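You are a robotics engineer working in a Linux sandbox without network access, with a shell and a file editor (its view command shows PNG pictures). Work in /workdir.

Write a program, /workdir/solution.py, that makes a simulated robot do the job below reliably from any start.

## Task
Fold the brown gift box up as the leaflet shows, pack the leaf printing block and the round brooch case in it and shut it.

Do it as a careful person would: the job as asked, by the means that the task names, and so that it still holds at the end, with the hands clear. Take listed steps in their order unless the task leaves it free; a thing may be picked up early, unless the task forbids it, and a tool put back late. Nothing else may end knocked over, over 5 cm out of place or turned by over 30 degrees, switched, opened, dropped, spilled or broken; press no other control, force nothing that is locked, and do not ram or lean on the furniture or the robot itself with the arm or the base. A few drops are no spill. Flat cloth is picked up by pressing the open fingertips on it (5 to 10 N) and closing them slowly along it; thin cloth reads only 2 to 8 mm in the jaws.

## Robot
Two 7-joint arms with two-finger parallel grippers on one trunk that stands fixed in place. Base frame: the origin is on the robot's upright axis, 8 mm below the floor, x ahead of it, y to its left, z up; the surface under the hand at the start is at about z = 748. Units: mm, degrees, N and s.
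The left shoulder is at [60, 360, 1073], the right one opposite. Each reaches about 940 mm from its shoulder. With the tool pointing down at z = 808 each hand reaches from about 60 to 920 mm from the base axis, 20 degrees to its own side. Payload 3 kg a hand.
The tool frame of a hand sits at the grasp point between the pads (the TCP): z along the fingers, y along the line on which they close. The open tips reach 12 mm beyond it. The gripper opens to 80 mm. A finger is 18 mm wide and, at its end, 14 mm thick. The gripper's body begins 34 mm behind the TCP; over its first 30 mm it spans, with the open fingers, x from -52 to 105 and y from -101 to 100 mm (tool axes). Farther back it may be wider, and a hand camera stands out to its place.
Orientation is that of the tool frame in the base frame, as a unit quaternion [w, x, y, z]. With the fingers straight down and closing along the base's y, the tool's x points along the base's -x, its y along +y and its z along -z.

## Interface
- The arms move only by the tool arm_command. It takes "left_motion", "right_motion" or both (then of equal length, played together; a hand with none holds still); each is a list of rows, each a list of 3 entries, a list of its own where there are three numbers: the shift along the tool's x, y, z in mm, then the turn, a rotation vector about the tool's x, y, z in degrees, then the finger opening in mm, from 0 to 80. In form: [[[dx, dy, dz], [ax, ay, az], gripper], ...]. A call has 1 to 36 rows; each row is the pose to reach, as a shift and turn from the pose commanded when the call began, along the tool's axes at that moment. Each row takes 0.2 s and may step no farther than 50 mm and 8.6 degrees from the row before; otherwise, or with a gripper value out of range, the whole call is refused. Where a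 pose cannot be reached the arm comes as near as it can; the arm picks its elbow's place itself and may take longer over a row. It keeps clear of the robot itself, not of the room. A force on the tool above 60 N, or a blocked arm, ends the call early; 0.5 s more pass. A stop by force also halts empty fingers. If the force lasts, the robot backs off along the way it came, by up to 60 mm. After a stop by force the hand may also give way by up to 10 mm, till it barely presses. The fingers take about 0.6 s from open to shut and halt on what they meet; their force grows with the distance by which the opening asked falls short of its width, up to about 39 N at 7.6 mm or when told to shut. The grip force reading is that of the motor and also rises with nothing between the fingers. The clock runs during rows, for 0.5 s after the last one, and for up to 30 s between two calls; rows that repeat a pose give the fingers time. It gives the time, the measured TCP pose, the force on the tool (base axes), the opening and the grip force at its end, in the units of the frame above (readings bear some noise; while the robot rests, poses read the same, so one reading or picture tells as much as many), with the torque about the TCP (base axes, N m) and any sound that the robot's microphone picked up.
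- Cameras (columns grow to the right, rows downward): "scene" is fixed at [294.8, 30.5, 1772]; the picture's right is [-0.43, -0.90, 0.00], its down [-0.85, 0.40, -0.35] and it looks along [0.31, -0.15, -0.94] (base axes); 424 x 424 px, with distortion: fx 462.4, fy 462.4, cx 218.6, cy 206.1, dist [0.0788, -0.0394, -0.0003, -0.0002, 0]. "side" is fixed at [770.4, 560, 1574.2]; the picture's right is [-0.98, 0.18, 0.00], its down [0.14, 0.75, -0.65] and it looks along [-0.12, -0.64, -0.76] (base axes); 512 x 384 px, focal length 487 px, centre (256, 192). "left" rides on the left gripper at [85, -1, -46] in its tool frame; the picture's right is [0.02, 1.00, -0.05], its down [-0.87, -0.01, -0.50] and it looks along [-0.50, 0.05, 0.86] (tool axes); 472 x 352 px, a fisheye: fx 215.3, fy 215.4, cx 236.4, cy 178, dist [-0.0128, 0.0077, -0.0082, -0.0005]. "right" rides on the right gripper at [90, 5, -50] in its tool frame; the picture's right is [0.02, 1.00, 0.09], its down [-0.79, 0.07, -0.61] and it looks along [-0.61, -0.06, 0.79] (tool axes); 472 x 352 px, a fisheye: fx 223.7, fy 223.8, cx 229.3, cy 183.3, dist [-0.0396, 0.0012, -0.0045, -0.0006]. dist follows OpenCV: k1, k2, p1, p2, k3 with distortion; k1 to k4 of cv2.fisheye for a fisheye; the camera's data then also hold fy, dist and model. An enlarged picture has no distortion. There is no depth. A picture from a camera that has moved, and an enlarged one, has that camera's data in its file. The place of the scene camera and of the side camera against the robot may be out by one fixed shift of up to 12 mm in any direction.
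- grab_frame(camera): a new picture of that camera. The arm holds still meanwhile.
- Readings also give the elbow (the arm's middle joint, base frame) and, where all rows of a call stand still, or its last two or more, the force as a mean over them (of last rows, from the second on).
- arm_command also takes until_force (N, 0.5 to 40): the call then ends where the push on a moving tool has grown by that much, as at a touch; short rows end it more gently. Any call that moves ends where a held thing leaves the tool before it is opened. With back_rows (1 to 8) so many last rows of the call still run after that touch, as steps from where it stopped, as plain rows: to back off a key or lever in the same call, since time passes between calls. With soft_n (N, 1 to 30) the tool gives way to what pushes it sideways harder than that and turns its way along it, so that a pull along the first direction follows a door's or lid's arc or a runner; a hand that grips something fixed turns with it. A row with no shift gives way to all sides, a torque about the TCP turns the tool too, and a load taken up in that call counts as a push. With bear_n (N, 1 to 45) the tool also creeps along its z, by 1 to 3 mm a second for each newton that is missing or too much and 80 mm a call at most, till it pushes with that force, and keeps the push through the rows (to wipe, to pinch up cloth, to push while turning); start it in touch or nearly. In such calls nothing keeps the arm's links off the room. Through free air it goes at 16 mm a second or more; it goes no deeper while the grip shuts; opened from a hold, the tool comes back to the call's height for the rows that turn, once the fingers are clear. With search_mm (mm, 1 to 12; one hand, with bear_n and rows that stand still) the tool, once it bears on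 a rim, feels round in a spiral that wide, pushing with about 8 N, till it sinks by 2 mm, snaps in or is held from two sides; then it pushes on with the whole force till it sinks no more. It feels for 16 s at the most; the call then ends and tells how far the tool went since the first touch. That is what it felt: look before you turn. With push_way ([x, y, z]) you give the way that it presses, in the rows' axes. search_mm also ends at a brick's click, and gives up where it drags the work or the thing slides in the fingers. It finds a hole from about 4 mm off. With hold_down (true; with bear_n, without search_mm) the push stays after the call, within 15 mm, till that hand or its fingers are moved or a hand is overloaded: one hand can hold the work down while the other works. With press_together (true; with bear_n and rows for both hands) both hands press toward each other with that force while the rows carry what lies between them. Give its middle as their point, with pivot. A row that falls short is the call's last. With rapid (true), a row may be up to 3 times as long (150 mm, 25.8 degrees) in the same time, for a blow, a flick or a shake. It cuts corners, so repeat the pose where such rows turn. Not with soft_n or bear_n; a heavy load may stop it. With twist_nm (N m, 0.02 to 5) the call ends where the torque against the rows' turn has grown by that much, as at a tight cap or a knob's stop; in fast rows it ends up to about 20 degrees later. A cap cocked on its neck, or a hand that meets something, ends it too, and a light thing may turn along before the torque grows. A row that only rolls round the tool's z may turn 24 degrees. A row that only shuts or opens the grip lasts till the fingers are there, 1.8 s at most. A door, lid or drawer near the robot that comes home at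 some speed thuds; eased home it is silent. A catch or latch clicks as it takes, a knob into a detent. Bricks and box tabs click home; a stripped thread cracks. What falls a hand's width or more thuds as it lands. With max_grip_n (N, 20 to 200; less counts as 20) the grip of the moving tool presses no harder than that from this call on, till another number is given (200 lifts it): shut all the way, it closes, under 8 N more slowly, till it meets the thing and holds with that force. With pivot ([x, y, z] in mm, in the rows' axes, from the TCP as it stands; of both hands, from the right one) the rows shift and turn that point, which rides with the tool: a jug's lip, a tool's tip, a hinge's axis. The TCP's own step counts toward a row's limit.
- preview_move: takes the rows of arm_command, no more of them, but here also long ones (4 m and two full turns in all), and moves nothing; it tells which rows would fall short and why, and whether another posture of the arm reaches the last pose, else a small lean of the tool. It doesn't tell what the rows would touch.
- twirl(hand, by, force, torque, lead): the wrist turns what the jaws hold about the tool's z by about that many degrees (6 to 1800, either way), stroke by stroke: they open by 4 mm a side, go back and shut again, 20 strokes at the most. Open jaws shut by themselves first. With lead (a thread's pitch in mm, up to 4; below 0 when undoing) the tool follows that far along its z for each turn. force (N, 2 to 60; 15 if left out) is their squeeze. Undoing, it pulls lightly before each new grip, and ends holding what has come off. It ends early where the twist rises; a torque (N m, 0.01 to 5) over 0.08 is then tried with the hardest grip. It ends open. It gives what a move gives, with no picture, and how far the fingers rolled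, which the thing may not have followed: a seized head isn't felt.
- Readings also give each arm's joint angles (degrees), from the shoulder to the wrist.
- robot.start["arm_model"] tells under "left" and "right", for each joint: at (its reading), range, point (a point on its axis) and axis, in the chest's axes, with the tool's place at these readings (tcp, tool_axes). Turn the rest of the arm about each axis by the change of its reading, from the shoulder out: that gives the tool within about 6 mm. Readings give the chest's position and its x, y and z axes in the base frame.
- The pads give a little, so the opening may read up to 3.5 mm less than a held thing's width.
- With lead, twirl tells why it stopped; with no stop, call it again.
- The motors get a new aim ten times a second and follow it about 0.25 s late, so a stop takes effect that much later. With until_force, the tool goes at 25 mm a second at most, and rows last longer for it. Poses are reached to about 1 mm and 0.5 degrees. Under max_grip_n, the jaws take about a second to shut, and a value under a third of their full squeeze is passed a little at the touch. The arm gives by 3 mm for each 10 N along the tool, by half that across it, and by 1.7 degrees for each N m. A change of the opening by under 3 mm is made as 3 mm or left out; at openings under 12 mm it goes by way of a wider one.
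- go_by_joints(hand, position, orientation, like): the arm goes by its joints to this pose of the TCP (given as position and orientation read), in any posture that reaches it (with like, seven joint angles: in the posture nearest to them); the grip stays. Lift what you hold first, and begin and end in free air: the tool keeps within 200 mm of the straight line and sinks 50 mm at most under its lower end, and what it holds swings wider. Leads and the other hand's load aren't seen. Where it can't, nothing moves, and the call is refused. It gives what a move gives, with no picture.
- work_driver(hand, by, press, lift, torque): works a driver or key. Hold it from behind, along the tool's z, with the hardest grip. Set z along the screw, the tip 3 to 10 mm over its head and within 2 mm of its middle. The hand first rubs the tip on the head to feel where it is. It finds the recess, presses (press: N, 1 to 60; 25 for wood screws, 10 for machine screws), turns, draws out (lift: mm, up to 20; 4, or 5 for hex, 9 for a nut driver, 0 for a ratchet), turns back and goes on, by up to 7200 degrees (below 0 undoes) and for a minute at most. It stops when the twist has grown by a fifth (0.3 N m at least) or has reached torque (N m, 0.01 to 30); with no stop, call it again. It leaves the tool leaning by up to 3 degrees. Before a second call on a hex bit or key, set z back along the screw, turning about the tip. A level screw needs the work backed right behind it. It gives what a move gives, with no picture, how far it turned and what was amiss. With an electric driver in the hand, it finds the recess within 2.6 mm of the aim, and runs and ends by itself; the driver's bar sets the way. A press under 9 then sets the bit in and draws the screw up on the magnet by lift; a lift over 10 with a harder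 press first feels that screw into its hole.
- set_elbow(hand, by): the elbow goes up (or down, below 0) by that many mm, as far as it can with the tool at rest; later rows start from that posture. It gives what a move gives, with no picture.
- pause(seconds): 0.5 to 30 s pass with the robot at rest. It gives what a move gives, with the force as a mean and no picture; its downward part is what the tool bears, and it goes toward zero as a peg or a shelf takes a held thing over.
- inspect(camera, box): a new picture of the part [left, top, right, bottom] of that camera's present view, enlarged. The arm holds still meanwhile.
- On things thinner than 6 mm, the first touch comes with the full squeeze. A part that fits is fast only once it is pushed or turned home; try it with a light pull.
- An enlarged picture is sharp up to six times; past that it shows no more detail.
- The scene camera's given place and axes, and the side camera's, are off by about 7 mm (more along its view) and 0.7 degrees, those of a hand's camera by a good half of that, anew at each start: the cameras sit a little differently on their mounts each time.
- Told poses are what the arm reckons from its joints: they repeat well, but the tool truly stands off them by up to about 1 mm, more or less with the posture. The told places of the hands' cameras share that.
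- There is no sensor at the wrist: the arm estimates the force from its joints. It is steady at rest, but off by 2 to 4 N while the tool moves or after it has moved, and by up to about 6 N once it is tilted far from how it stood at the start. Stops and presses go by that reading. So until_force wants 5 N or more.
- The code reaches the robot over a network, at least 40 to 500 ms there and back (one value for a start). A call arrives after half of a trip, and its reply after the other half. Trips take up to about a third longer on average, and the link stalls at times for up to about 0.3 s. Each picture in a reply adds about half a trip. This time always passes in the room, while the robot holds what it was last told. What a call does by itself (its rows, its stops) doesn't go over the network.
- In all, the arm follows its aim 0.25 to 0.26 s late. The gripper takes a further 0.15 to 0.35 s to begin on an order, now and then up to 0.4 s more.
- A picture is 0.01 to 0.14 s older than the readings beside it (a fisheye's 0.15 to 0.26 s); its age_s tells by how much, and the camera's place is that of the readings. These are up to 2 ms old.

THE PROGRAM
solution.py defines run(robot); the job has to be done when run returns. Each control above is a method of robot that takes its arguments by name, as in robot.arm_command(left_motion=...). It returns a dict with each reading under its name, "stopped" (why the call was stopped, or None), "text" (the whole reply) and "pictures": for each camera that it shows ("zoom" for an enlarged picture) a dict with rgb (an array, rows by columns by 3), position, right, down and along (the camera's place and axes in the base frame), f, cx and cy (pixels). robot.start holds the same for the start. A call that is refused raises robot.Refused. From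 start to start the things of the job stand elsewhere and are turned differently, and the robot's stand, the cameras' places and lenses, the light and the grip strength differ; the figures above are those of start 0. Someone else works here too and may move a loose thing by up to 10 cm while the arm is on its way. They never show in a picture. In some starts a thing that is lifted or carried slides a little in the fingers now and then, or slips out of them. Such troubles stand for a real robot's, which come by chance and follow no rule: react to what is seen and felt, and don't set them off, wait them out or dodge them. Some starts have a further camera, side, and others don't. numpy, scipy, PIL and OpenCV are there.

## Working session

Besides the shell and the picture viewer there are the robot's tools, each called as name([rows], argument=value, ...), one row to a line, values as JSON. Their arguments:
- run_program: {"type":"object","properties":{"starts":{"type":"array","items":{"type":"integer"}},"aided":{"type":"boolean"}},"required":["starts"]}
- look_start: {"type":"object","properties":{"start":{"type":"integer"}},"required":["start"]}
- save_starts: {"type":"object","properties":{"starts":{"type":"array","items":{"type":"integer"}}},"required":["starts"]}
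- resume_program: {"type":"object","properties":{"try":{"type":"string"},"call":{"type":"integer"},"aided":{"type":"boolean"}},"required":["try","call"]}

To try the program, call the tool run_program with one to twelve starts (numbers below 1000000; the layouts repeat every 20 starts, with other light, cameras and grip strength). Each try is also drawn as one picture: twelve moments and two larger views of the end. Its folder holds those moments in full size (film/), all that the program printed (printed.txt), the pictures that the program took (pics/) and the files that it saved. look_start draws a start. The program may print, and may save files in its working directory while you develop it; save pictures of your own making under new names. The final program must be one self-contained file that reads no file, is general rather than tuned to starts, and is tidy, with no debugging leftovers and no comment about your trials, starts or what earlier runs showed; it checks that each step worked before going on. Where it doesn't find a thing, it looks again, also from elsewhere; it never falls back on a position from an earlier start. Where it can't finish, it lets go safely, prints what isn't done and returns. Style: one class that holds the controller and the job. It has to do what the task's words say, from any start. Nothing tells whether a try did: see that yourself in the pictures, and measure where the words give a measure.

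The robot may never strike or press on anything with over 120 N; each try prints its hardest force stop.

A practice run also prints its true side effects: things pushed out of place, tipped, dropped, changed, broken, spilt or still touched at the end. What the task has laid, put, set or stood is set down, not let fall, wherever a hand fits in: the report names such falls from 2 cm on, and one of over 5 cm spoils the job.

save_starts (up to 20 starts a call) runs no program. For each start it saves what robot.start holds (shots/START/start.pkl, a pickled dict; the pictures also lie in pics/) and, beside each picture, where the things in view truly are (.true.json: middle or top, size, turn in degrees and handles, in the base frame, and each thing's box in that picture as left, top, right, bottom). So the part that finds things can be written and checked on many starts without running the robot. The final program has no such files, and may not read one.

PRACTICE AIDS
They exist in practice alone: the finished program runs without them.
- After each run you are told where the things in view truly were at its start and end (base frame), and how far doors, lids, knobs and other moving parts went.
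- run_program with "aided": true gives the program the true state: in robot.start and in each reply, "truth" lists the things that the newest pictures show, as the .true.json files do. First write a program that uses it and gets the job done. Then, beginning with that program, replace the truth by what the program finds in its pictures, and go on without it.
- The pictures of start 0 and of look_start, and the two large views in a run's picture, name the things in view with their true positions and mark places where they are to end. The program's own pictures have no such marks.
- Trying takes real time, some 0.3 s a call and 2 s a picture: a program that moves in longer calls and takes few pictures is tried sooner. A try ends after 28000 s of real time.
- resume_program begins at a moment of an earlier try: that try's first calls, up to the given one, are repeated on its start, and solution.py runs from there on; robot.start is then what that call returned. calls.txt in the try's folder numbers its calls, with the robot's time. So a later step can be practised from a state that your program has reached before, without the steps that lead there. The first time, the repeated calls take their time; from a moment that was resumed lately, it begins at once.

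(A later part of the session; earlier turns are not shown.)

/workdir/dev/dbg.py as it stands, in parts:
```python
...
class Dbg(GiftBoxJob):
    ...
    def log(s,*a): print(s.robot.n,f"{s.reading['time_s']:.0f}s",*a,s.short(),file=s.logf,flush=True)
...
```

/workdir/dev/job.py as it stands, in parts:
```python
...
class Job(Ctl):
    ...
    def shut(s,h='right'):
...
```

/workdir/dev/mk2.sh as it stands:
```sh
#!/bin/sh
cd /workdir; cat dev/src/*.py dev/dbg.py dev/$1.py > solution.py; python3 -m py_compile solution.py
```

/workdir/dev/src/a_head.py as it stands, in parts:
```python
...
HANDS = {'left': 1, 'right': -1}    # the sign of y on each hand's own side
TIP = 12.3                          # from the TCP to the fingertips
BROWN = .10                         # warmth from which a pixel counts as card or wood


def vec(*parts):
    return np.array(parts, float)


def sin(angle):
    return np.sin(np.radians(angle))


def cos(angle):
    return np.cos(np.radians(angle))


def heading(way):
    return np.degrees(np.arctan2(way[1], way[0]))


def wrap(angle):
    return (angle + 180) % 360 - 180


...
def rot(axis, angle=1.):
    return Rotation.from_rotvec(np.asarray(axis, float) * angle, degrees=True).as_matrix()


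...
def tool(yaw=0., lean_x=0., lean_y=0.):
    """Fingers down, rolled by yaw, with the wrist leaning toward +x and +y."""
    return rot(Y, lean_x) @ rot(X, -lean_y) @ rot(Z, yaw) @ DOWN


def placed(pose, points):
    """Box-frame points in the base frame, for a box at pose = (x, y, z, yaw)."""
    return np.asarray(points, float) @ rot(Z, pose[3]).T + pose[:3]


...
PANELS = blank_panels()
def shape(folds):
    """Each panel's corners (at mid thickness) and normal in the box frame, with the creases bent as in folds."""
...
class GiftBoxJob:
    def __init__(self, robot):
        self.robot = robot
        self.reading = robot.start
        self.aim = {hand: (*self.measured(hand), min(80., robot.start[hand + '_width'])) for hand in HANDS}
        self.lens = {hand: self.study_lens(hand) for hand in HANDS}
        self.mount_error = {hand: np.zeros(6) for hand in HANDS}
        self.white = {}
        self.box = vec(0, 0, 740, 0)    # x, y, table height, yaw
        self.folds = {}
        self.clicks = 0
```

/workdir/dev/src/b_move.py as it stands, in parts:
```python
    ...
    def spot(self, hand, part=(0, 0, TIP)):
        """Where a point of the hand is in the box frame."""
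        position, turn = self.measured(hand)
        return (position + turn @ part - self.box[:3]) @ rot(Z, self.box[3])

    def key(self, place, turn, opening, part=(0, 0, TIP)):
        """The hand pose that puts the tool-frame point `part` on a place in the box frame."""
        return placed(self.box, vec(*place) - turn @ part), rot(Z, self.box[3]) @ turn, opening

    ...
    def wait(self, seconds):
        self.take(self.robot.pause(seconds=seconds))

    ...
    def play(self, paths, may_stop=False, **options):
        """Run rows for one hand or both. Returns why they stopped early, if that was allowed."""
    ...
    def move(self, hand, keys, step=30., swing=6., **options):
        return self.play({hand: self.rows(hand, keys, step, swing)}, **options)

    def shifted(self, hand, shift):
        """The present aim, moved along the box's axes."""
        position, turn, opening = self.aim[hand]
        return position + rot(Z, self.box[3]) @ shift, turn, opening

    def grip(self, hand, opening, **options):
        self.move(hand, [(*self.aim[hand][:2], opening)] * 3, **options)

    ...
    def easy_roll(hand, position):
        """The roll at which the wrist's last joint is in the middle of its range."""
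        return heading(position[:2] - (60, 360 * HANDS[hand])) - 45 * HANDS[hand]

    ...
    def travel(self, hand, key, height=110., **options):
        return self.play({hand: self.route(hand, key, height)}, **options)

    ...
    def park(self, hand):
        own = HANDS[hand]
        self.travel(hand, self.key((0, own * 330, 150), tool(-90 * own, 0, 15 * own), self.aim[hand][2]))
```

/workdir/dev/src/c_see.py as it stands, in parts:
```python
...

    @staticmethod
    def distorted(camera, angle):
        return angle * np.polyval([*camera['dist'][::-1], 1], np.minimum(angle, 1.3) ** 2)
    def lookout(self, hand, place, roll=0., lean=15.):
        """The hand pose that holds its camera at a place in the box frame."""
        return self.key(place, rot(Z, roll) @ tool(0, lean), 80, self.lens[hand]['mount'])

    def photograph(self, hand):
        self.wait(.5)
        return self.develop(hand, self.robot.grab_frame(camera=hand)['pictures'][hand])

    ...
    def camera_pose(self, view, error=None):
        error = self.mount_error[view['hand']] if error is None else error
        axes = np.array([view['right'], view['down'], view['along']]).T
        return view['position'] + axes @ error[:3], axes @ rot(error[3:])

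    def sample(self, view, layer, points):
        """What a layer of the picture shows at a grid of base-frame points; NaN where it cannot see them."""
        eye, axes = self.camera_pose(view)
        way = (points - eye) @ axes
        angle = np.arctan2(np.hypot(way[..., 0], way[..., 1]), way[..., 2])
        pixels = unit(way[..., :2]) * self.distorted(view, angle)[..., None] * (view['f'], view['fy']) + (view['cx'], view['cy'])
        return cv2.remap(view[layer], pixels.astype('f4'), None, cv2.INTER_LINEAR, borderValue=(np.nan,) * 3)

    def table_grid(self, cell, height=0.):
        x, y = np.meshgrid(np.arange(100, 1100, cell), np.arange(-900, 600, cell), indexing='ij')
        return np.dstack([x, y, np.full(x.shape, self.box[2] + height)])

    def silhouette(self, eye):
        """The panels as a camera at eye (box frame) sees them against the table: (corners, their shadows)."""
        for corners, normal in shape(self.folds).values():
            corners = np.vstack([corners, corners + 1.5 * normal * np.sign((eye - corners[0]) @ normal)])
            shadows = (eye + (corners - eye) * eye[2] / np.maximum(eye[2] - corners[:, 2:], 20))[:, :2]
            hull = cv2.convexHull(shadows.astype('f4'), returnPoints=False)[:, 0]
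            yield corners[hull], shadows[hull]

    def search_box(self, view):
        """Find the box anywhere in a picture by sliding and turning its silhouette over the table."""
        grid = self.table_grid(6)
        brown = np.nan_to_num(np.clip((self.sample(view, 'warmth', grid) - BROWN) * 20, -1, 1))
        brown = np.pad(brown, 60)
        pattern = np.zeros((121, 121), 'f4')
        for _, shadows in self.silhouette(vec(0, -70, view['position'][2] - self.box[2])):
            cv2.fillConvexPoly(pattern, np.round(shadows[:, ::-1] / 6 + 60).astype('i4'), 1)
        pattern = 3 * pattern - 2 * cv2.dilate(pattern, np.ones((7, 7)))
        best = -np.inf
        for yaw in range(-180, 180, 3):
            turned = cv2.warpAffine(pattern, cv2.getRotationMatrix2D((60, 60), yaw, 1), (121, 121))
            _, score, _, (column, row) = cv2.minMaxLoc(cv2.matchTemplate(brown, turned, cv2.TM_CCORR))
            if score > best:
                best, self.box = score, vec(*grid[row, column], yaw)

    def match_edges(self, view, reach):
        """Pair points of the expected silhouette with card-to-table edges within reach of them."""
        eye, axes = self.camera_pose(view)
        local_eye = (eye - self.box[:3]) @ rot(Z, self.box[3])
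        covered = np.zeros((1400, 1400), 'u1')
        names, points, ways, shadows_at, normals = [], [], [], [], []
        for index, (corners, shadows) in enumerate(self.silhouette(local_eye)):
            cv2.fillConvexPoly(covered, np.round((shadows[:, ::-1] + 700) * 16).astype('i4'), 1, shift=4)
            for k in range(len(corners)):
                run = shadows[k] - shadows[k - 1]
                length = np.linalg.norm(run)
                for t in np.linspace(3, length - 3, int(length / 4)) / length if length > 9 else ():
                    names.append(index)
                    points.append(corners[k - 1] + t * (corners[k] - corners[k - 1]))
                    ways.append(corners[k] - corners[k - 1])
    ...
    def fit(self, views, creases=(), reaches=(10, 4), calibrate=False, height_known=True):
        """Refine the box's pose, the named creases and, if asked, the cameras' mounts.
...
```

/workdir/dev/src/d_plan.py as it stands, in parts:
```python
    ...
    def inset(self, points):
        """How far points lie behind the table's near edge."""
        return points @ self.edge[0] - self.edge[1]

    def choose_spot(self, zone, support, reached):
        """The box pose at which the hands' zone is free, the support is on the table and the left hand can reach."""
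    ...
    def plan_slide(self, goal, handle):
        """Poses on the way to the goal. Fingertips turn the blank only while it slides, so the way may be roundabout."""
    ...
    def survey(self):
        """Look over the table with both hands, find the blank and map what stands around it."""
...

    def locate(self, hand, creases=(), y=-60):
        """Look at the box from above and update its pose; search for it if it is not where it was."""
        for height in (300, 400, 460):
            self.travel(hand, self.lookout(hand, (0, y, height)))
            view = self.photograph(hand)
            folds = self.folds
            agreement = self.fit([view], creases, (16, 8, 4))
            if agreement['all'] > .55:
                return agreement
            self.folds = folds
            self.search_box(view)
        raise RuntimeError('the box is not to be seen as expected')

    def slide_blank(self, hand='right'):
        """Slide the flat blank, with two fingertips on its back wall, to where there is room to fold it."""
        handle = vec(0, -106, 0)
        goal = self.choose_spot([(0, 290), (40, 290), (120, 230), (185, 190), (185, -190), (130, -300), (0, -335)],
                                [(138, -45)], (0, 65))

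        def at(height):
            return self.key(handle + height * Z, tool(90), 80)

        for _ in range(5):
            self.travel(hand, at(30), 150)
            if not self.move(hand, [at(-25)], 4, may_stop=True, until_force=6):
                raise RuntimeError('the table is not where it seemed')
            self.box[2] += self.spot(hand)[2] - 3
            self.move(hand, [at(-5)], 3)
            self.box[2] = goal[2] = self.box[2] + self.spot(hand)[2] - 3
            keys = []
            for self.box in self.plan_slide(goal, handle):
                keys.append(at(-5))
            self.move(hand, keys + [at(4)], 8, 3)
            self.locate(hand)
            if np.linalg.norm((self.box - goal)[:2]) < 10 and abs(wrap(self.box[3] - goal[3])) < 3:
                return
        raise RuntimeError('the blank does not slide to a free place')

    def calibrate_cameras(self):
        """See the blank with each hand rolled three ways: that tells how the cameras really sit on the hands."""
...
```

View /workdir/v/m.png

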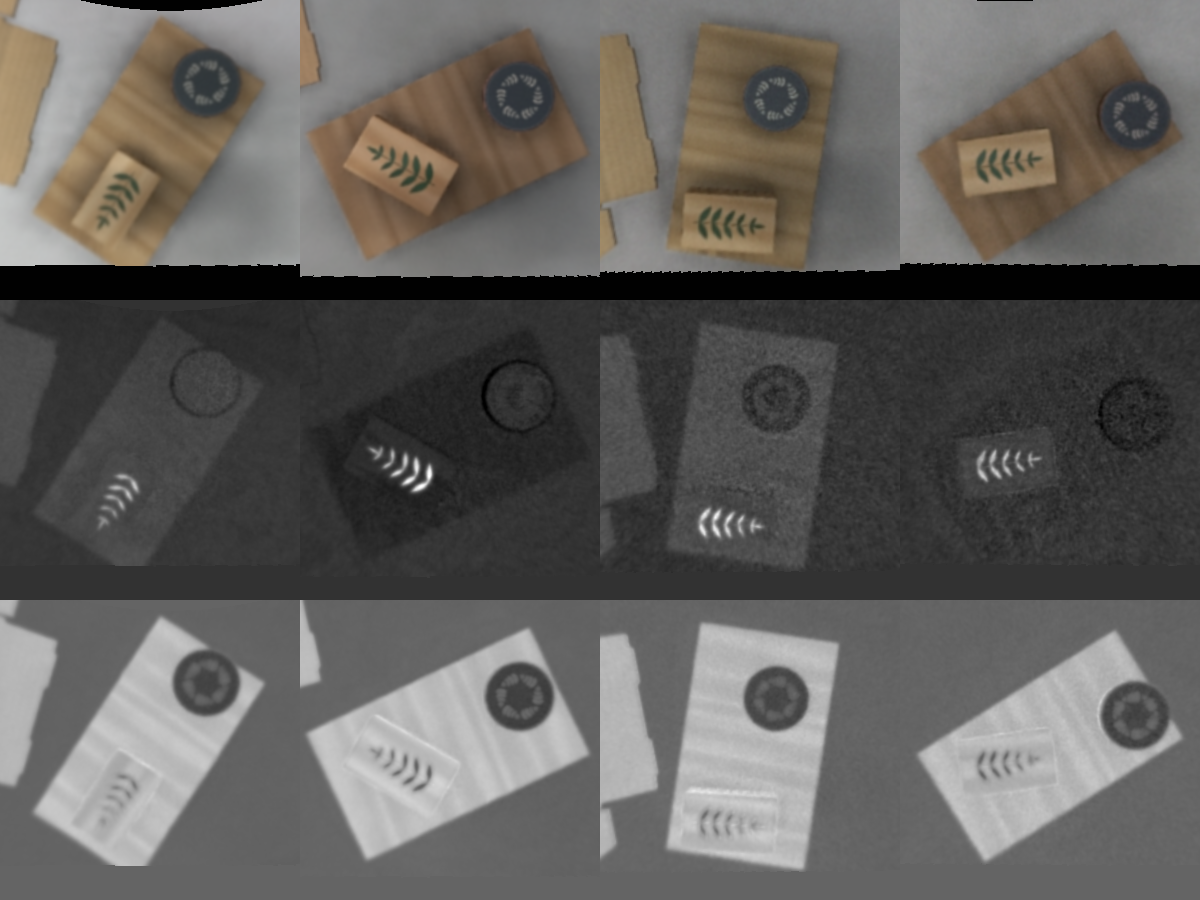

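```bash
cd /workdir && python3 - <<'E'
p='/workdir/dev/src/d_plan.py'; s=open(p).read()
a=s.index("    def locate("); b=s.index("    def slide_blank")
s=s[:a]+'''    def locate(self, hand, y, creases=(), height=280):
        """Look at the box from above its end at y, and update its pose and the named creases."""
        for rise in (0, 80, 160):
            self.travel(hand, self.lookout(hand, (0, y, height + rise), -90 * HANDS[hand], rise / 10 - 5))
            view, folds = self.photograph(hand), self.folds
            for lost in (False, True):
                if lost:
                    self.search_box(view)
                self.guess_folds(view, creases)
                if self.fit([view], creases, (12, 6, 4))['all'] > .55:
                    return
                self.folds = folds
        raise RuntimeError('the box is not to be seen as expected')

'''+s[b:]
a=s.index("        for _ in range(5):"); b=s.index("            if np.linalg.norm((self.box - goal)")
s=s[:a]+'''        for _ in range(5):
            self.travel(hand, at(30), 150)
            if not self.touch(hand, at(-25)):
                raise RuntimeError('the table is not where it seemed')
            self.box[2] += self.spot(hand)[2] - 3
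            self.move(hand, [at(-1.5)], 3)
            self.box[2] = goal[2] = self.box[2] + self.spot(hand)[2] - 3
            keys = []
            for self.box in self.plan_slide(goal, handle):
                keys.append(at(-1.5))
            self.move(hand, keys, 6, 3, may_stop=True, bear_n=9)
            self.move(hand, [self.shifted(hand, 25 * Z)], 10)
            self.touch(hand, self.shifted(hand, -45 * Z))
            self.locate(hand, -250, height=330)
'''+s[b:]
open(p,'w').write(s)
p='/workdir/dev/src/b_move.py'; s=open(p).read()
s=s.replace('''    def shifted(''','''    def touch(self, hand, key, force=6):
        """Go slowly toward a pose till the hand meets something; tells whether it did."""
        return bool(self.move(hand, [key], 4, may_stop=True, until_force=force))

    def shifted(''')
open(p,'w').write(s)
p='/workdir/dev/src/c_see.py'; s=open(p).read()
s=s.replace('''    def match_edges(''','''    def guess_folds(self, view, creases):
        """Set each named crease to the angle at which the silhouette best covers the brown in the picture."""
        x, y = np.mgrid[-250:250, -450:300]
        warmth = self.sample(view, 'warmth', placed(self.box, np.dstack([x, y, 0 * x])))
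        brown = np.nan_to_num(np.clip((warmth - BROWN) * 20, -1, 1))
        eye = (self.camera_pose(view)[0] - self.box[:3]) @ rot(Z, self.box[3])

        def cover(name, angle):
            covered = np.zeros(x.shape, 'u1')
            for _, shadows in self.silhouette(eye, {**self.folds, name: angle}):
                cv2.fillConvexPoly(covered, np.round(shadows[:, ::-1] + (450, 250)).astype('i4'), 1)
            return (brown * covered).sum() - 2 * abs(angle - self.folds.get(name, 0))

        for crease in creases:
            self.folds = {**self.folds, crease: max(range(0, 121, 5), key=lambda angle: cover(crease, angle))}

    def match_edges(''')
s=s.replace("""    def silhouette(self, eye):""","""    @staticmethod
    def silhouette(eye, folds):""").replace("for corners, normal in shape(self.folds).values():","for corners, normal in shape(folds).values():")
s=s.replace("self.box[2])):\n            cv2.fillConvexPoly(pattern","self.box[2]), self.folds):\n            cv2.fillConvexPoly(pattern").replace("self.silhouette(local_eye)","self.silhouette(local_eye, self.folds)")
s+='''    def find_goods(self, view, top=29):
        """The block (by its green leaf) and the case (by its blue lid) in a picture: {name: (middle, heading)}."""
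        cell = 1.5
        grid = self.table_grid(cell, top)
        red, green, blue = np.moveaxis(self.sample(view, 'colour', grid), 2, 0)
        marks = {'block': ((2 * green - red - blue) / (red + green + blue + 15) > .065, 4, (40, 70), (15, 40)),
                 'case': (cv2.blur((blue - red) / (red + blue + 10), (3, 3)) > .04, 5, (42, 72), (42, 66))}
        found = {}
        for name, (mask, gap, lengths, widths) in marks.items():
            blobs, _ = ndimage.label(ndimage.binary_closing(mask & (self.inset(grid) > 0), iterations=gap))
            sizes = np.bincount(blobs.ravel())[1:]
            for index in np.argsort(-sizes)[:np.sum(sizes > 150)]:
                points = grid[blobs == index + 1][:, :2]
                axes = np.linalg.svd(points - points.mean(axis=0), full_matrices=False)[2]
                low, high = np.percentile(points @ axes.T, (.5, 99.5), axis=0)
                length, width = high - low
                if lengths[0] < length < lengths[1] and widths[0] < width < widths[1]:
                    found[name] = vec(*(low + high) / 2 @ axes, self.box[2]), heading(axes[0])
                    break
        return found

'''
open(p,'w').write(s)
E
cat > dev/src/e_fold.py <<'E'
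    # ---------------------------------------------------------------- folding

    def hold(self, hand, y, opening=80, lean=15, height=110):
        """Pin the card to the table at y with two fingertips, the wrist leaning to the hand's own side."""
        own = HANDS[hand]

        def at(z):
            return self.key((0, y, z), tool(-90 * own, 0, lean * own), opening, (9, 0, TIP))

        self.travel(hand, at(8), height)
        self.move(hand, [at(-8)], 4)

    def hold_wall(self, lean):
        """Pin the tray down by the top of its front wall."""
        def at(z):
            return self.key((0, 83, z), tool(-90, 0, lean), 50, (1, 0, TIP))

        self.travel('left', at(57))
        self.move('left', [at(41)], 4)

    def lift_wall(self, name, y, lean, effort):
        """Get a side or a wing off the table: push on its cut edge with a finger pad and lead it up."""
        side = name[1]
        crease, width = WALLS[name[0]]
        turn = tool(90, 2.5 * side, -lean)

        def at(angle, push, dz=0.):
            x, z = crease + (width - push) * cos(angle) + .9 * sin(angle), 1.5 + (width - push) * sin(angle) - .9 * cos(angle)
            return self.key((side * x, y, z + dz), turn, 80, (9, -40 * side, TIP))

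        push, sink = 5 + effort, -1 - effort / 2
        self.travel('right', at(0, -7, 4))
        self.move('right', [at(0, -7, sink), at(0, push, sink)], 2.5)
        self.move('right', [at(angle, push + angle / 55) for angle in range(4, 57, 4)])
        self.move('right', [at(50, -8), at(40, -15)], 8)

    @staticmethod
    def on_panel(width, angle, inset=10., gap=0.):
        """(outward, up) from a crease to where a fingertip bears on the outside of a panel that stands at that angle."""
        if angle > 90:
            return (width - inset) * cos(angle) + 1.5 * sin(angle), 1.5 + (width - inset) * sin(angle) - 1.5 * cos(angle)
        return (width * cos(angle) + 1.5 * sin(angle) + gap - 2 * min(1, (90 - angle) / 30),
                max(6.5, 1.5 + width * sin(angle) - 1.5 * cos(angle) - inset))

    def overfold(self, at, start, top):
        """Push a panel over to the angle top and keep it there while its crease takes the set."""
        self.travel('right', at(start, 12))
        self.move('right', [at(angle) for angle in np.linspace(start, top, 18)])
        self.wait(SET_TIME)
        self.move('right', [at(angle) for angle in np.linspace(top, .45 * top, 7)])

    def fold_wall(self, name, y, lean, top):
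        side = name[1]
        crease, width = WALLS[name[0]]

        def at(angle, gap=0.):
            out, z = self.on_panel(width, angle, gap=gap)
            return self.key((side * (crease + out), y, z), tool(90, 0, -lean), 40, (9, -20 * side, TIP))

        self.overfold(at, self.folds[name], top)
        self.folds[name] = top * self.kept

    def lift_walls(self, kind, y, lean, eye):
        names = [(kind, 1), (kind, -1)]
        for effort in range(5):
            flat = [name for name in names if self.folds.get(name, 0) < 14]
            if not flat:
                return
            for name in flat:
                self.lift_wall(name, y, lean, effort)
                self.folds[name] = 15
            self.locate('right', eye, names)
        raise RuntimeError(f'a {kind} does not come off the table')

    def set_walls(self, kind, y, lean, eye, wanted):
        """Overfold both sides or both wings till they rest at about the wanted angle."""
        names = [(kind, 1), (kind, -1)]
        for name in names:
            for _ in range(3):
                top = min(wanted / self.kept, 162)
                self.fold_wall(name, y, lean, top)
                self.locate('right', eye, names)
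                if self.folds[name] > .4 * top:
                    self.kept = self.folds[name] / top
                if self.folds[name] > wanted - 4:
                    break
            if self.folds[name] < wanted - 15:
                raise RuntimeError(f'a {kind} does not stay up')

    def fold_sides(self):
        self.hold('left', 65)
        self.locate('right', -210)
        self.lift_walls('side', -45, 15, -210)
        self.hold('left', 168)
        self.set_walls('side', 0, 15, -210, 86)

    def turn_ear(self, hand, side):
        """Take an ear between the fingers and roll the hand about the ear's crease."""
        end = HANDS[hand]
        sense, crease, top = side * end, vec(side * 77.5, end * 78.3, 31), min(88 / self.kept, 156)
        middle = self.easy_roll(hand, placed(self.box, crease)) - self.box[3]
        roll = min((-270, -90, 90, 270), key=lambda r: abs(r + sense * 90 - middle))

        def at(angle, opening, out=0.):
            place = crease + rot(Z, sense * angle) @ vec(0, end * 41, 0) + side * out * X
            return self.key(place, tool(roll + sense * max(angle + 5, 25)), opening)

        start = self.folds.get(('ear', side, end), 0)
        out = 1 + 30 * cos(self.folds['side', side])
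        self.travel(hand, at(start, 36, out))
        self.move(hand, [at(start, 13, out)] * 3 + [at(start, 13)])
        self.move(hand, [at(angle, 5) for angle in np.linspace(start + 5, top, 20)], swing=8.5)
        self.wait(6)
        self.move(hand, [at(angle, 5) for angle in np.linspace(top, 85, 9)] + [at(85, 30)] * 2, swing=8.5)
        self.folds['ear', side, end] = 86

    def fold_ears(self):
        for hand in ('right', 'left'):
            ears = [('ear', side, HANDS[hand]) for side in (1, -1)]
            for attempt in range(4):
                open_ears = [ear for ear in ears if self.folds.get(ear, 0) < 50]
                if not open_ears:
                    break
                if attempt == 3:
                    raise RuntimeError('an ear does not stay in')
                for ear in open_ears:
                    self.turn_ear(hand, ear[1])
                self.locate(hand, 210 * HANDS[hand], [('side', 1), ('side', -1)] + ears)
            if hand == 'right':
                self.hold('right', -170)

    def lift_end(self, hand, crease, edge, push):
        """Get the panel at the hand's end of the blank off the table, with the flat of the shut fingers."""
        end, width = HANDS[hand], abs(edge - crease)

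        def at(angle, push, dz=0.):
            y, z = (width - push) * cos(angle) + .9 * sin(angle), 1.5 + (width - push) * sin(angle) - .9 * cos(angle)
            return self.key((0, crease + end * y, z + dz), tool(), 0, (0, -14 * end, TIP))

        self.travel(hand, at(0, -7, 4))
        self.move(hand, [at(0, -7, -1.5), at(0, push, -1.5)], 2.5)
        self.move(hand, [at(angle, push + angle / 55) for angle in range(4, 61, 4)])

    def fold_front(self, hand='left'):
        """Raise the front wall, roll its top and the inner wall over the ears and press the tabs home."""
        def way(angle):
            return vec(0, cos(angle), sin(angle))

        def on_inner(wall, inner, along):
            return vec(0, 81.5, 1.5) + 49 * way(wall) + 7 * way((wall + inner) / 2) + along * way(inner) + 1.5 * way(inner - 90)

        def knuckle(place, lean, opening):
            return self.key(place, tool(0, 0, lean), opening, (0, -opening / 2 - 14, TIP))

        def outer_pad(y, z, lean, opening):
            return self.key((0, y, z), tool(0, 0, lean), opening, (0, max(opening, 10) / 2, TIP))

        def inner_pad(y, z, lean, opening=17):
            return self.key((0, y, z), tool(0, 0, lean), opening, (0, -opening / 2, TIP))

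        self.hold('right', -108)
        self.locate(hand, 230)
        self.lift_end(hand, 134, 186, 6)
        self.move(hand, [knuckle(on_inner(0, 60, 46.5) + (0, 12, -4), 2.5, 0), knuckle((0, 192, 25), 5, 0),
                         knuckle((0, 192, 10), 15, 0)], 8)
        pushes = []
        for wall, inner, along, lean, opening in ((5, 35, 0, 20, 0), (14, 55, 0, 25, 0), (25, 80, 38, 30, 10), (34, 100, 40, 33, 25),
                                                  (43, 122, 42, 35, 40), (50, 138, 44, 37, 48), (56, 150, 48, 37, 48)):
            place = on_inner(wall, inner, along) if along else on_inner(wall, inner, 46.5) - 10 * way(90 - lean)
            pushes.append(knuckle(place, lean, opening))
        self.move(hand, pushes, 6)
        self.move(hand, [outer_pad(*k) for k in ((98, 40, 33, 47), (83, 40, 22, 47), (83, 40, 10, 42))], 5, 3)
        self.move(hand, [outer_pad(*k) for k in ((83, 34, 0, 30), (83, 16, 0, 28))], 5, 3)
        self.clicks = 0
        for opening in (18, 12, 8):
            self.move(hand, [outer_pad(83, 16, 0, opening)] * 3, 2)
        self.move(hand, [inner_pad(71, 18, 0)] * 3 + [inner_pad(73, 11, 0)], 4)
        for y, z, lean in ((75, 4, -2), (76, -1, -4), (77, -5, -6), (78, -8, -8), (78, -10, -10)):
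            self.move(hand, [inner_pad(y, z, lean)], 2)
        self.wait(5)
        self.move(hand, [inner_pad(73, 10, 0)], 4)
        if self.clicks < 2:
            raise RuntimeError('the tabs do not click')
        self.move(hand, [inner_pad(63, 10, 0, 30)] * 3, 4)
        self.folds.update({name: 90 for name in ('front', 'top', 'inner', ('side', 1), ('side', -1), ('ear', 1, 1), ('ear', -1, 1))})
        self.park('right')

    def carry_tray(self, hand='left'):
        """Pull the tray by its front wall to where both hands reach the lid."""
        goal = self.choose_spot([(0, 130), (120, 120), (140, 0), (185, -215), (185, -290), (110, -400), (110, -520), (0, -520)],
                                [(125, -255)], (0, -145))
        self.move(hand, [self.key((0, 78, 25), tool(), 30)])
        self.grip(hand, 6)
        self.box = goal
        self.move(hand, [self.key((0, 78, 26), tool(), 6)], 15, 4)
        self.grip(hand, 40)
        self.locate('right', -340)

    def raise_back(self, hand='right'):
        """Pull the back wall upright by the lid's flap, then lay the lid down again to fold its wings."""
        def way(angle):
            return vec(0, -cos(angle), sin(angle))

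        crease = vec(0, -283.7, 1.5)

        def under_flap(angle, push):
            place = crease + 40 * way(angle) + 1.5 * way(angle - 90) + push * Y - 10 * way(90 - .45 * angle)
            return self.key(place, tool(0, 0, -.45 * angle), 36, (0, -18, TIP))

        def pulled(wall):
            flap = 62 + wall * 28 / 90
            return self.key(vec(0, -81.5, 1.5) + (202.2 + wall / 60) * way(wall) + 22 * way(flap), tool(0, 0, flap - 90), 0)

        self.hold('left', -145, 70, 10)
        self.locate(hand, -380)
        for effort in range(5):
            self.lift_end(hand, -283.7, -324.2, 4 + effort)
            self.move(hand, [self.shifted(hand, (0, -10, 12))], 8)
            self.folds['flap'] = 15
            self.locate(hand, -380, ['flap'])
            if self.folds['flap'] > 14:
                break
        else:
            raise RuntimeError('the flap does not come off the table')
        self.travel(hand, self.key((0, -335, 40), tool(0, 0, -10), 36, (0, -18, TIP)))
        self.move(hand, [under_flap(25, -8)], 8)
        self.move(hand, [under_flap(angle, 2) for angle in range(25, 63, 4)])
        self.move(hand, [self.key(crease + 22 * way(62) + 1.5 * way(-28), tool(0, 0, -28), opening, (0, -opening / 2, TIP))
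                         for opening in (36, 28, 20, 12, 3)], 4)
        self.grip(hand, 0)
        self.hold_wall(25)
        self.move(hand, [pulled(wall) for wall in np.linspace(3, 90, 25)])
        self.move(hand, [pulled(wall) for wall in np.linspace(87, -.5, 25)])
        self.move('left', [self.key(vec(0, -81.5, 0) + rot(X, angle) @ vec(0, 166, 52), tool(-90, 0, 25), 80, (1, 0, TIP))
                           for angle in range(0, 34, 2)])
        self.hold('left', -145, 70, 10, 170)
        self.grip(hand, 70)
        self.folds['flap'] = 50
        self.locate(hand, -380, ['flap'])

    def fold_wings(self):
        self.lift_walls('wing', -252, 19, -380)
        self.set_walls('wing', -252, 19, -380, 92)

    def fold_flap(self):
        """Fold the flap only so far that it will still spring against the front wall and keep the lid shut."""
        def at(angle, gap=0.):
            out, z = self.on_panel(40.5, angle, gap=gap)
            return self.key((0, -283.7 - out, z), tool(90, 0, -15), 30, (-9, 0, TIP))

        self.overfold(at, self.folds['flap'] - 15, 62 / self.kept)
        self.folds['flap'] = 62
        self.locate('right', -380, ['flap'])

    def stand_lid(self, hand='right'):
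        """Push the back wall up again and crease the lid's hinge, so that the lid stands open off the table."""
        def way(angle):
            return vec(0, -cos(angle), sin(angle))

        def at_end(angle, radius, depth, lean):
            return self.key(vec(0, -81.5, 1.5) + radius * way(angle), tool(90, 0, -lean), 60, (-9, 0, TIP - depth))

        def on_lid(wall, lid, along, lean):
            place = vec(0, -81.5, 1.5) + 49 * way(wall) + along * way(lid) + 1.5 * way(lid - 90)
            return self.key(place, tool(90, 0, -lean), 60, (-9, 0, TIP))

        self.hold_wall(30)
        self.travel(hand, at_end(2, 222, 0, 18))
        self.move(hand, [at_end(*k) for k in ((2, 202, 0, 18), (10, 201, 10, 29), (20, 200, 17, 42), (32, 200, 25, 56))], 4, 3)
        way_up = [on_lid(*k) for k in ((40, 45, 130, 58), (52, 72, 125, 58), (54, 74, 45, 56), (72, 95, 47, 48))]
        self.move(hand, way_up + [on_lid(90, 115, 50, 40), on_lid(90, 125, 50, 34)], 6, 4)
        self.wait(SET_TIME)
        self.move(hand, way_up[::-1] + [on_lid(35, 35, 200, 50)], 10, 4)
        self.folds.update(back=45, lid=16)

    def shut_lid(self):
        """Roll the lid down with the right hand, one finger backing the wall, while the left tucks the flap in."""
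        def behind(y, z, lean):
            return self.key((0, y, z), tool(0, 0, -lean), 80, (0, -40, TIP))

        def in_front(y, z):
            return self.key((0, y, z), tool(-90, 0, 40), 50, (-9, 0, TIP))

        self.hold_wall(40)
        self.travel('right', behind(-390, 15, 20))
        self.move('right', [behind(*k) for k in ((-325, 15, 20), (-261, 15, 37), (-184, 15, 54), (-120, 28, 58), (-83, 41, 58))], 8, 4)
        self.move('right', [behind(-83, 41, 28)], 4, 2)
        self.move('left', [in_front(105, 66), in_front(105, 82)], 8)
        self.move('left', [in_front(85, 82), in_front(64, 78)], 3)
        steps = np.r_[np.linspace((64, 78, 28), (67, 67, 22), 6)[1:], np.linspace((67, 67, 22), (71, 67, 14), 6)]
        self.play({'left': [in_front(y, z) for y, z, _ in steps], 'right': [behind(-83, 41, lean) for _, _, lean in steps]})
        self.move('left', [in_front(100, 70)], 6)
        self.move('right', [behind(-83, 41, 7)], 4, 1)
        self.wait(10)
        self.move('right', [self.shifted('right', (0, -10, 60))], 10)
        self.folds = {name: 90 for name in PANELS if name[0] != 'tab' and name != 'floor'}

E
cat > dev/src/f_pack.py <<'E'
    # ---------------------------------------------------------------- packing

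    def look_for(self, name, hand='left'):
        """Find one of the goods and look at it from straight above: its middle and heading in the box frame."""
        def local(point):
            return (point - self.box[:3]) @ rot(Z, self.box[3])

        for place in ((0, 260, 400), (130, 260, 400), (-80, 150, 330), (60, 60, 380)):
            self.travel(hand, self.lookout(hand, place), 130)
            found = self.find_goods(self.photograph(hand))
            for _ in range(3):
                if name not in found:
                    break
                middle = found[name][0]
                self.travel(hand, self.lookout(hand, local(middle) + (-20, 0, 200), lean=10), 130)
                found = self.find_goods(self.photograph(hand))
                if name in found and np.linalg.norm(found[name][0] - middle) < 25:
                    return local(found[name][0]), found[name][1] - self.box[3]
        raise RuntimeError(f'the {name} is not to be found')

    def pack(self, name, place, hand='left'):
        middle, roll = self.look_for(name)
        roll = wrap(2 * roll + 90) / 2 - 45 if name == 'block' else -90
        self.travel(hand, self.key(middle + 40 * Z, tool(roll), 70))
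        self.touch(hand, self.key(middle - 5 * Z, tool(roll), 70))
        support = self.spot(hand)[2]
        self.move(hand, [self.key(middle + (support + 5) * Z, tool(roll), 70)])
        self.grip(hand, 0)
        width = self.reading[hand + '_width']
        turn = tool(0 if name == 'block' else -90)
        self.travel(hand, self.key((*place, 20), turn, 0), 78)
        self.touch(hand, self.key((*place, 0), turn, 0))
        self.grip(hand, width + 9)
        self.move(hand, [self.shifted(hand, 70 * Z)], 15)

E
python3 - <<'E'
p='/workdir/dev/src/a_head.py'; s=open(p).read()
s=s.replace("""as card or wood
""","""as card or wood
SET_TIME = 14                       # seconds that a fold is held, so that the crease takes it
WALLS = {'side': (76.5, 49.5), 'wing': (72, 41.2)}    # x of the crease, width of the panel
""")
s=s.replace("        self.clicks = 0\n","        self.kept = .59                 # the share of a fold that the card keeps\n        self.clicks = 0\n")
open(p,'w').write(s)
E
cat > dev/m2.py <<'E'
def main(j):
    j.survey(); j.slide_blank(); j.calibrate_cameras()
    j.fold_sides(); j.fold_ears(); j.fold_front(); j.carry_tray(); j.raise_back(); j.fold_wings(); j.fold_flap(); j.stand_lid()
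    j.pack('block',(0,-25)); j.pack('case',(0,33)); j.shut_lid()
    j.park('left'); j.park('right'); j.wait(10)
    j.travel('right',j.lookout('right',(-150,0,250),0,-10)); j.fit([j.photograph('right')],['lid'])
E
cat > dev/lg.sh <<'E'
#!/bin/sh
# lg.sh RUNDIRPREFIX from to
awk -v a=${2:-0} -v b=${3:-9999} '$1>=a && $1<=b' /workdir/runs/$1*/log.txt | grep -v '^  ' | grep -v 'travel [lr]\[[^=]*w[0-9.]*  *$' | sed 's/  */ /g; s/\[ /[/g; s/\. / /g; s/\.\]/]/g; s/ \]/]/g; s/^\([0-9]*\) [0-9]*s [a-z_]*\//\1 /' | cut -c1-200
E
chmod +x dev/lg.sh; dev/mk2.sh m2
```

```text
(no output)
```

run_program(starts=[26,33,35], aided=true)

```text
start 26: the program ran to its end; ended at 170 s after 65 calls; force stops 0; side effects: none; picture: runs/033_start26/film.png
truly, at the start (base frame, mm): brown gift box middle [711.0, -271.0, 732.0], turned 140.0 degrees; leaf printing block middle [716.0, 124.0, 750.0], turned 177.0 degrees; brown gift box inside top [710.0, -272.0, 733.0], turned 140.0 degrees; round brooch case middle [665.0, 235.0, 751.0], turned -112.0 degrees; goods board middle [694.0, 171.0, 736.0], turned -145.0 degrees; brown gift box right back ear middle [565.0, -287.0, 732.0], turned to 0.0 degrees (shut 90.0, open 0.0); brown gift box right lid wing middle [506.0, -373.0, 732.0], turned to 0.0 degrees (shut 90.0, open 0.0); brown gift box back wall middle [642.0, -352.0, 732.0], turned to -0.0 degrees (shut 90.0, open 0.0); brown gift box lid middle [577.0, -429.0, 732.0], turned to 0.0 degrees (shut 90.0, open 0.0); brown gift box left lid wing middle [645.0, -490.0, 732.0], turned to 0.0 degrees (shut 90.0, open 0.0); brown gift box right side middle [633.0, -206.0, 732.0], turned to -0.0 degrees (shut 90.0, open 0.0); brown gift box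 lid flap middle [515.0, -503.0, 732.0], turned to 0.0 degrees (shut 90.0, open 0.0); brown gift box left back ear middle [720.0, -417.0, 732.0], turned to 0.0 degrees (shut 90.0, open 0.0); brown gift box left side middle [788.0, -336.0, 732.0], turned to -0.0 degrees (shut 90.0, open 0.0); brown gift box right front ear middle [703.0, -124.0, 732.0], turned to -0.0 degrees (shut 90.0, open 0.0); brown gift box front wall middle [779.0, -190.0, 732.0], turned to -0.0 degrees (shut 90.0, open 0.0)
truly, at the end (base frame, mm): brown gift box middle [600.0, -20.0, 732.0], turned -174.0 degrees; leaf printing block middle [740.0, 167.0, 750.0], turned -166.0 degrees; brown gift box inside top [600.0, -22.0, 733.0], turned -174.0 degrees; round brooch case middle [661.0, 256.0, 751.0], turned -93.0 degrees; brown gift box left back ear middle [712.0, -114.0, 732.0], turned to 0.2 degrees (shut 90.0, open 0.0); brown gift box left side middle [700.0, -9.0, 732.0], turned to -0.0 degrees (shut 90.0, open 0.0); brown gift box back wall middle [612.0, -126.0, 732.0], turned to -0.0 degrees (shut 90.0, open 0.0); brown gift box left lid wing middle [714.0, -219.0, 732.0], turned to 0.1 degrees (shut 90.0, open 0.0); brown gift box lid middle [623.0, -226.0, 732.0], turned to -0.0 degrees (shut 90.0, open 0.0); brown gift box right back ear middle [511.0, -137.0, 732.0], turned to 0.0 degrees (shut 90.0, open 0.0); brown gift box left front ear middle [688.0, 98.0, 732.0], turned to 0.0 degrees (shut 90.0, open 0.0); brown gift box right side middle [499.0, -31.0, 732.0], turned to 0.0 degrees (shut 90.0, open 0.0); brown gift box front wall middle [588.0, 85.0, 732.0], turned to 0.0 degrees (shut 90.0, open 0.0); brown gift box right lid wing middle [533.0, -239.0, 732.0],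 turned to 0.1 degrees (shut 90.0, open 0.0); brown gift box wall top middle [585.0, 113.0, 732.0], turned to 0.4 degrees (shut 90.0, open 0.0); brown gift box lid flap middle [634.0, -322.0, 732.0], turned to 0.0 degrees (shut 90.0, open 0.0)
truly, parts that move: brown gift box right back ear turns from 90 (shut) to 0 (open) degrees: 0 at the start, 0 to 0.2 on the way, 0 at the end; brown gift box right lid wing turns from 90 (shut) to 0 (open) degrees: 0 at the start, 0 to 0.1 on the way, 0.1 at the end; brown gift box back wall turns from 90 (shut) to 0 (open) degrees: -0 at the start, -0 to -0 on the way, -0 at the end; brown gift box lid turns from 90 (shut) to 0 (open) degrees: 0 at the start, 0 to 0 on the way, -0 at the end; brown gift box left lid wing turns from 90 (shut) to 0 (open) degrees: 0 at the start, 0 to 0.1 on the way, 0.1 at the end; brown gift box right side turns from 90 (shut) to 0 (open) degrees: -0 at the start, -0 to 0.1 on the way, 0 at the end; brown gift box lid flap turns from 90 (shut) to 0 (open) degrees: 0 at the start, 0 to 0 on the way, 0 at the end; brown gift box left back ear turns from 90 (shut) to 0 (open) degrees: 0 at the start, 0 to 0.2 on the way, 0.2 at the end
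EXC 65 RuntimeError('the blank does not slide to a free place')

start 33: the program ran to its end; ended at 34 s after 17 calls; force stops 1, the hardest at 60 N; side effects: none; picture: runs/033_start33/film.png
truly, at the start (base frame, mm): brown gift box middle [371.0, -324.0, 733.0], turned -179.0 degrees; leaf printing block middle [357.0, 49.0, 752.0], turned 138.0 degrees; brown gift box inside top [371.0, -326.0, 734.0], turned -179.0 degrees; round brooch case middle [401.0, 109.0, 752.0], turned 23.0 degrees; goods board middle [370.0, 67.0, 737.0], turned 163.0 degrees; brown gift box left back ear middle [474.0, -428.0, 733.0], turned to 0.0 degrees (shut 90.0, open 0.0); brown gift box back wall middle [374.0, -430.0, 733.0], turned to -0.0 degrees (shut 90.0, open 0.0); brown gift box left lid wing middle [467.0, -533.0, 733.0], turned to 0.0 degrees (shut 90.0, open 0.0); brown gift box lid middle [376.0, -531.0, 733.0], turned to 0.0 degrees (shut 90.0, open 0.0); brown gift box left side middle [472.0, -322.0, 733.0], turned to -0.0 degrees (shut 90.0, open 0.0); brown gift box right back ear middle [273.0, -432.0, 733.0], turned to 0.0 degrees (shut 90.0, open 0.0); brown gift box right lid wing middle [285.0, -536.0, 733.0], turned to 0.0 degrees (shut 90.0, open 0.0); brown gift box lid flap middle [378.0, -628.0, 733.0], turned to 0.0 degrees (shut 90.0, open 0.0); brown gift box inner wall middle [368.0, -162.0, 733.0], turned to 0.0 degrees (shut 90.0, open 0.0); brown gift box right side middle [270.0, -326.0, 733.0], turned to -0.0 degrees (shut 90.0, open 0.0); brown gift box left front ear middle [470.0, -215.0, 733.0], turned to -0.0 degrees (shut 90.0, open 0.0)
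truly, at the end (base frame, mm): brown gift box middle [382.0, -286.0, 733.0], turned -179.0 degrees; leaf printing block middle [357.0, 49.0, 752.0], turned 138.0 degrees; brown gift box inside top [382.0, -288.0, 734.0], turned -179.0 degrees; round brooch case middle [401.0, 109.0, 752.0], turned 23.0 degrees; gift box leaflet middle [739.0, -245.0, 864.0], turned -115.0 degrees; brown gift box left front ear middle [482.0, -177.0, 733.0], turned to 0.0 degrees (shut 90.0, open 0.0)
truly, parts that move: brown gift box left back ear turns from 90 (shut) to 0 (open) degrees: 0 at the start, 0 to 0.1 on the way, 0.1 at the end; brown gift box back wall turns from 90 (shut) to 0 (open) degrees: -0 at the start, -0 to -0 on the way, -0 at the end; brown gift box left lid wing turns from 90 (shut) to 0 (open) degrees: 0 at the start, 0 to 0 on the way, 0 at the end; brown gift box lid turns from 90 (shut) to 0 (open) degrees: 0 at the start, 0 to 0 on the way, 0 at the end; brown gift box left side turns from 90 (shut) to 0 (open) degrees: -0 at the start, -0 to -0 on the way, 0 at the end; brown gift box right back ear turns from 90 (shut) to 0 (open) degrees: 0 at the start, 0 to 0.3 on the way, 0.3 at the end; brown gift box right lid wing turns from 90 (shut) to 0 (open) degrees: 0 at the start, 0 to 0 on the way, 0 at the end; brown gift box lid flap turns from 90 (shut) to 0 (open) degrees: 0 at the start, 0 to 0 on the way, -0 at the end
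EXC 17 RuntimeError('the right arm cannot reach its place')

start 35: the program ran to its end; ended at 224 s after 108 calls; force stops 0; side effects: gift box is still touched; picture: runs/033_start35/film.png
truly, at the start (base frame, mm): brown gift box middle [494.0, 13.0, 746.0], turned -134.0 degrees; leaf printing block middle [563.0, 298.0, 766.0], turned 80.0 degrees; brown gift box inside top [495.0, 12.0, 748.0], turned -134.0 degrees; round brooch case middle [595.0, 192.0, 765.0], turned -64.0 degrees; brown gift box back wall middle [570.0, -62.0, 746.0], turned to -0.0 degrees (shut 90.0, open 0.0); brown gift box right back ear middle [499.0, -133.0, 746.0], turned to 0.0 degrees (shut 90.0, open 0.0); brown gift box lid middle [642.0, -132.0, 746.0], turned to 0.0 degrees (shut 90.0, open 0.0); brown gift box right lid wing middle [580.0, -199.0, 746.0], turned to 0.0 degrees (shut 90.0, open 0.0); brown gift box right side middle [423.0, -59.0, 746.0], turned to -0.0 degrees (shut 90.0, open 0.0); brown gift box left back ear middle [640.0, 11.0, 746.0], turned to 0.0 degrees (shut 90.0, open 0.0); brown gift box left lid wing middle [708.0, -70.0, 746.0], turned to 0.0 degrees (shut 90.0, open 0.0); brown gift box left side middle [565.0, 85.0, 746.0], turned to -0.0 degrees (shut 90.0, open 0.0); goods board middle [572.0, 255.0, 751.0], turned 30.0 degrees; brown gift box lid flap middle [711.0, -200.0, 746.0], turned to 0.0 degrees (shut 90.0, open 0.0); brown gift box front wall middle [418.0, 87.0, 746.0], turned to -0.0 degrees (shut 90.0, open 0.0); brown gift box right front ear middle [346.0, 16.0, 746.0], turned to -0.0 degrees (shut 90.0, open 0.0)
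truly, at the end (base frame, mm): brown gift box middle [500.0, -154.0, 746.0], turned -175.0 degrees; leaf printing block middle [563.0, 298.0, 766.0], turned 80.0 degrees; brown gift box inside top [500.0, -155.0, 748.0], turned -175.0 degrees; round brooch case middle [595.0, 192.0, 765.0], turned -64.0 degrees; brown gift box front wall middle [490.0, -48.0, 746.0], turned to 0.0 degrees (shut 90.0, open 0.0); brown gift box wall top middle [488.0, -20.0, 746.0], turned to -0.0 degrees (shut 90.0, open 0.0); brown gift box inner wall middle [485.0, 7.0, 746.0], turned to -0.0 degrees (shut 90.0, open 0.0); brown gift box right front ear middle [389.0, -56.0, 746.0], turned to 0.0 degrees (shut 90.0, open 0.0); brown gift box left front ear middle [589.0, -38.0, 756.0], turned to 0.0 degrees (shut 90.0, open 0.0); brown gift box right side middle [399.0, -163.0, 746.0], turned to 0.0 degrees (shut 90.0, open 0.0); brown gift box left side middle [599.0, -145.0, 756.0], turned to 21.8 degrees (shut 90.0, open 0.0); brown gift box back wall middle [510.0, -260.0, 746.0], turned to 0.0 degrees (shut 90.0, open 0.0); brown gift box right back ear middle [409.0, -268.0, 746.0], turned to 0.0 degrees (shut 90.0, open 0.0); brown gift box left back ear middle [609.0, -250.0, 755.0], turned to 0.0 degrees (shut 90.0, open 0.0); brown gift box lid middle [519.0, -360.0, 746.0], turned to -0.0 degrees (shut 90.0, open 0.0); brown gift box right lid wing middle [429.0, -372.0, 746.0], turned to 0.0 degrees (shut 90.0, open 0.0)
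truly, parts that move: brown gift box back wall turns from 90 (shut) to 0 (open) degrees: -0 at the start, -0 to -0 on the way, 0 at the end; brown gift box right back ear turns from 90 (shut) to 0 (open) degrees: 0 at the start, 0 to 0 on the way, 0 at the end; brown gift box lid turns from 90 (shut) to 0 (open) degrees: 0 at the start, 0 to 0 on the way, -0 at the end; brown gift box right lid wing turns from 90 (shut) to 0 (open) degrees: 0 at the start, 0 to 0 on the way, 0 at the end; brown gift box right side turns from 90 (shut) to 0 (open) degrees: -0 at the start, -0 to 0.6 on the way, 0 at the end; brown gift box left back ear turns from 90 (shut) to 0 (open) degrees: 0 at the start, 0 to 0 on the way, 0 at the end; brown gift box left lid wing turns from 90 (shut) to 0 (open) degrees: 0 at the start, 0 to 0 on the way, 0 at the end; brown gift box left side turns from 90 (shut) to 0 (open) degrees: -0 at the start, -0 to 50.8 on the way, 21.8 at the end
EXC 108 RuntimeError('a side does not come off the table')
```

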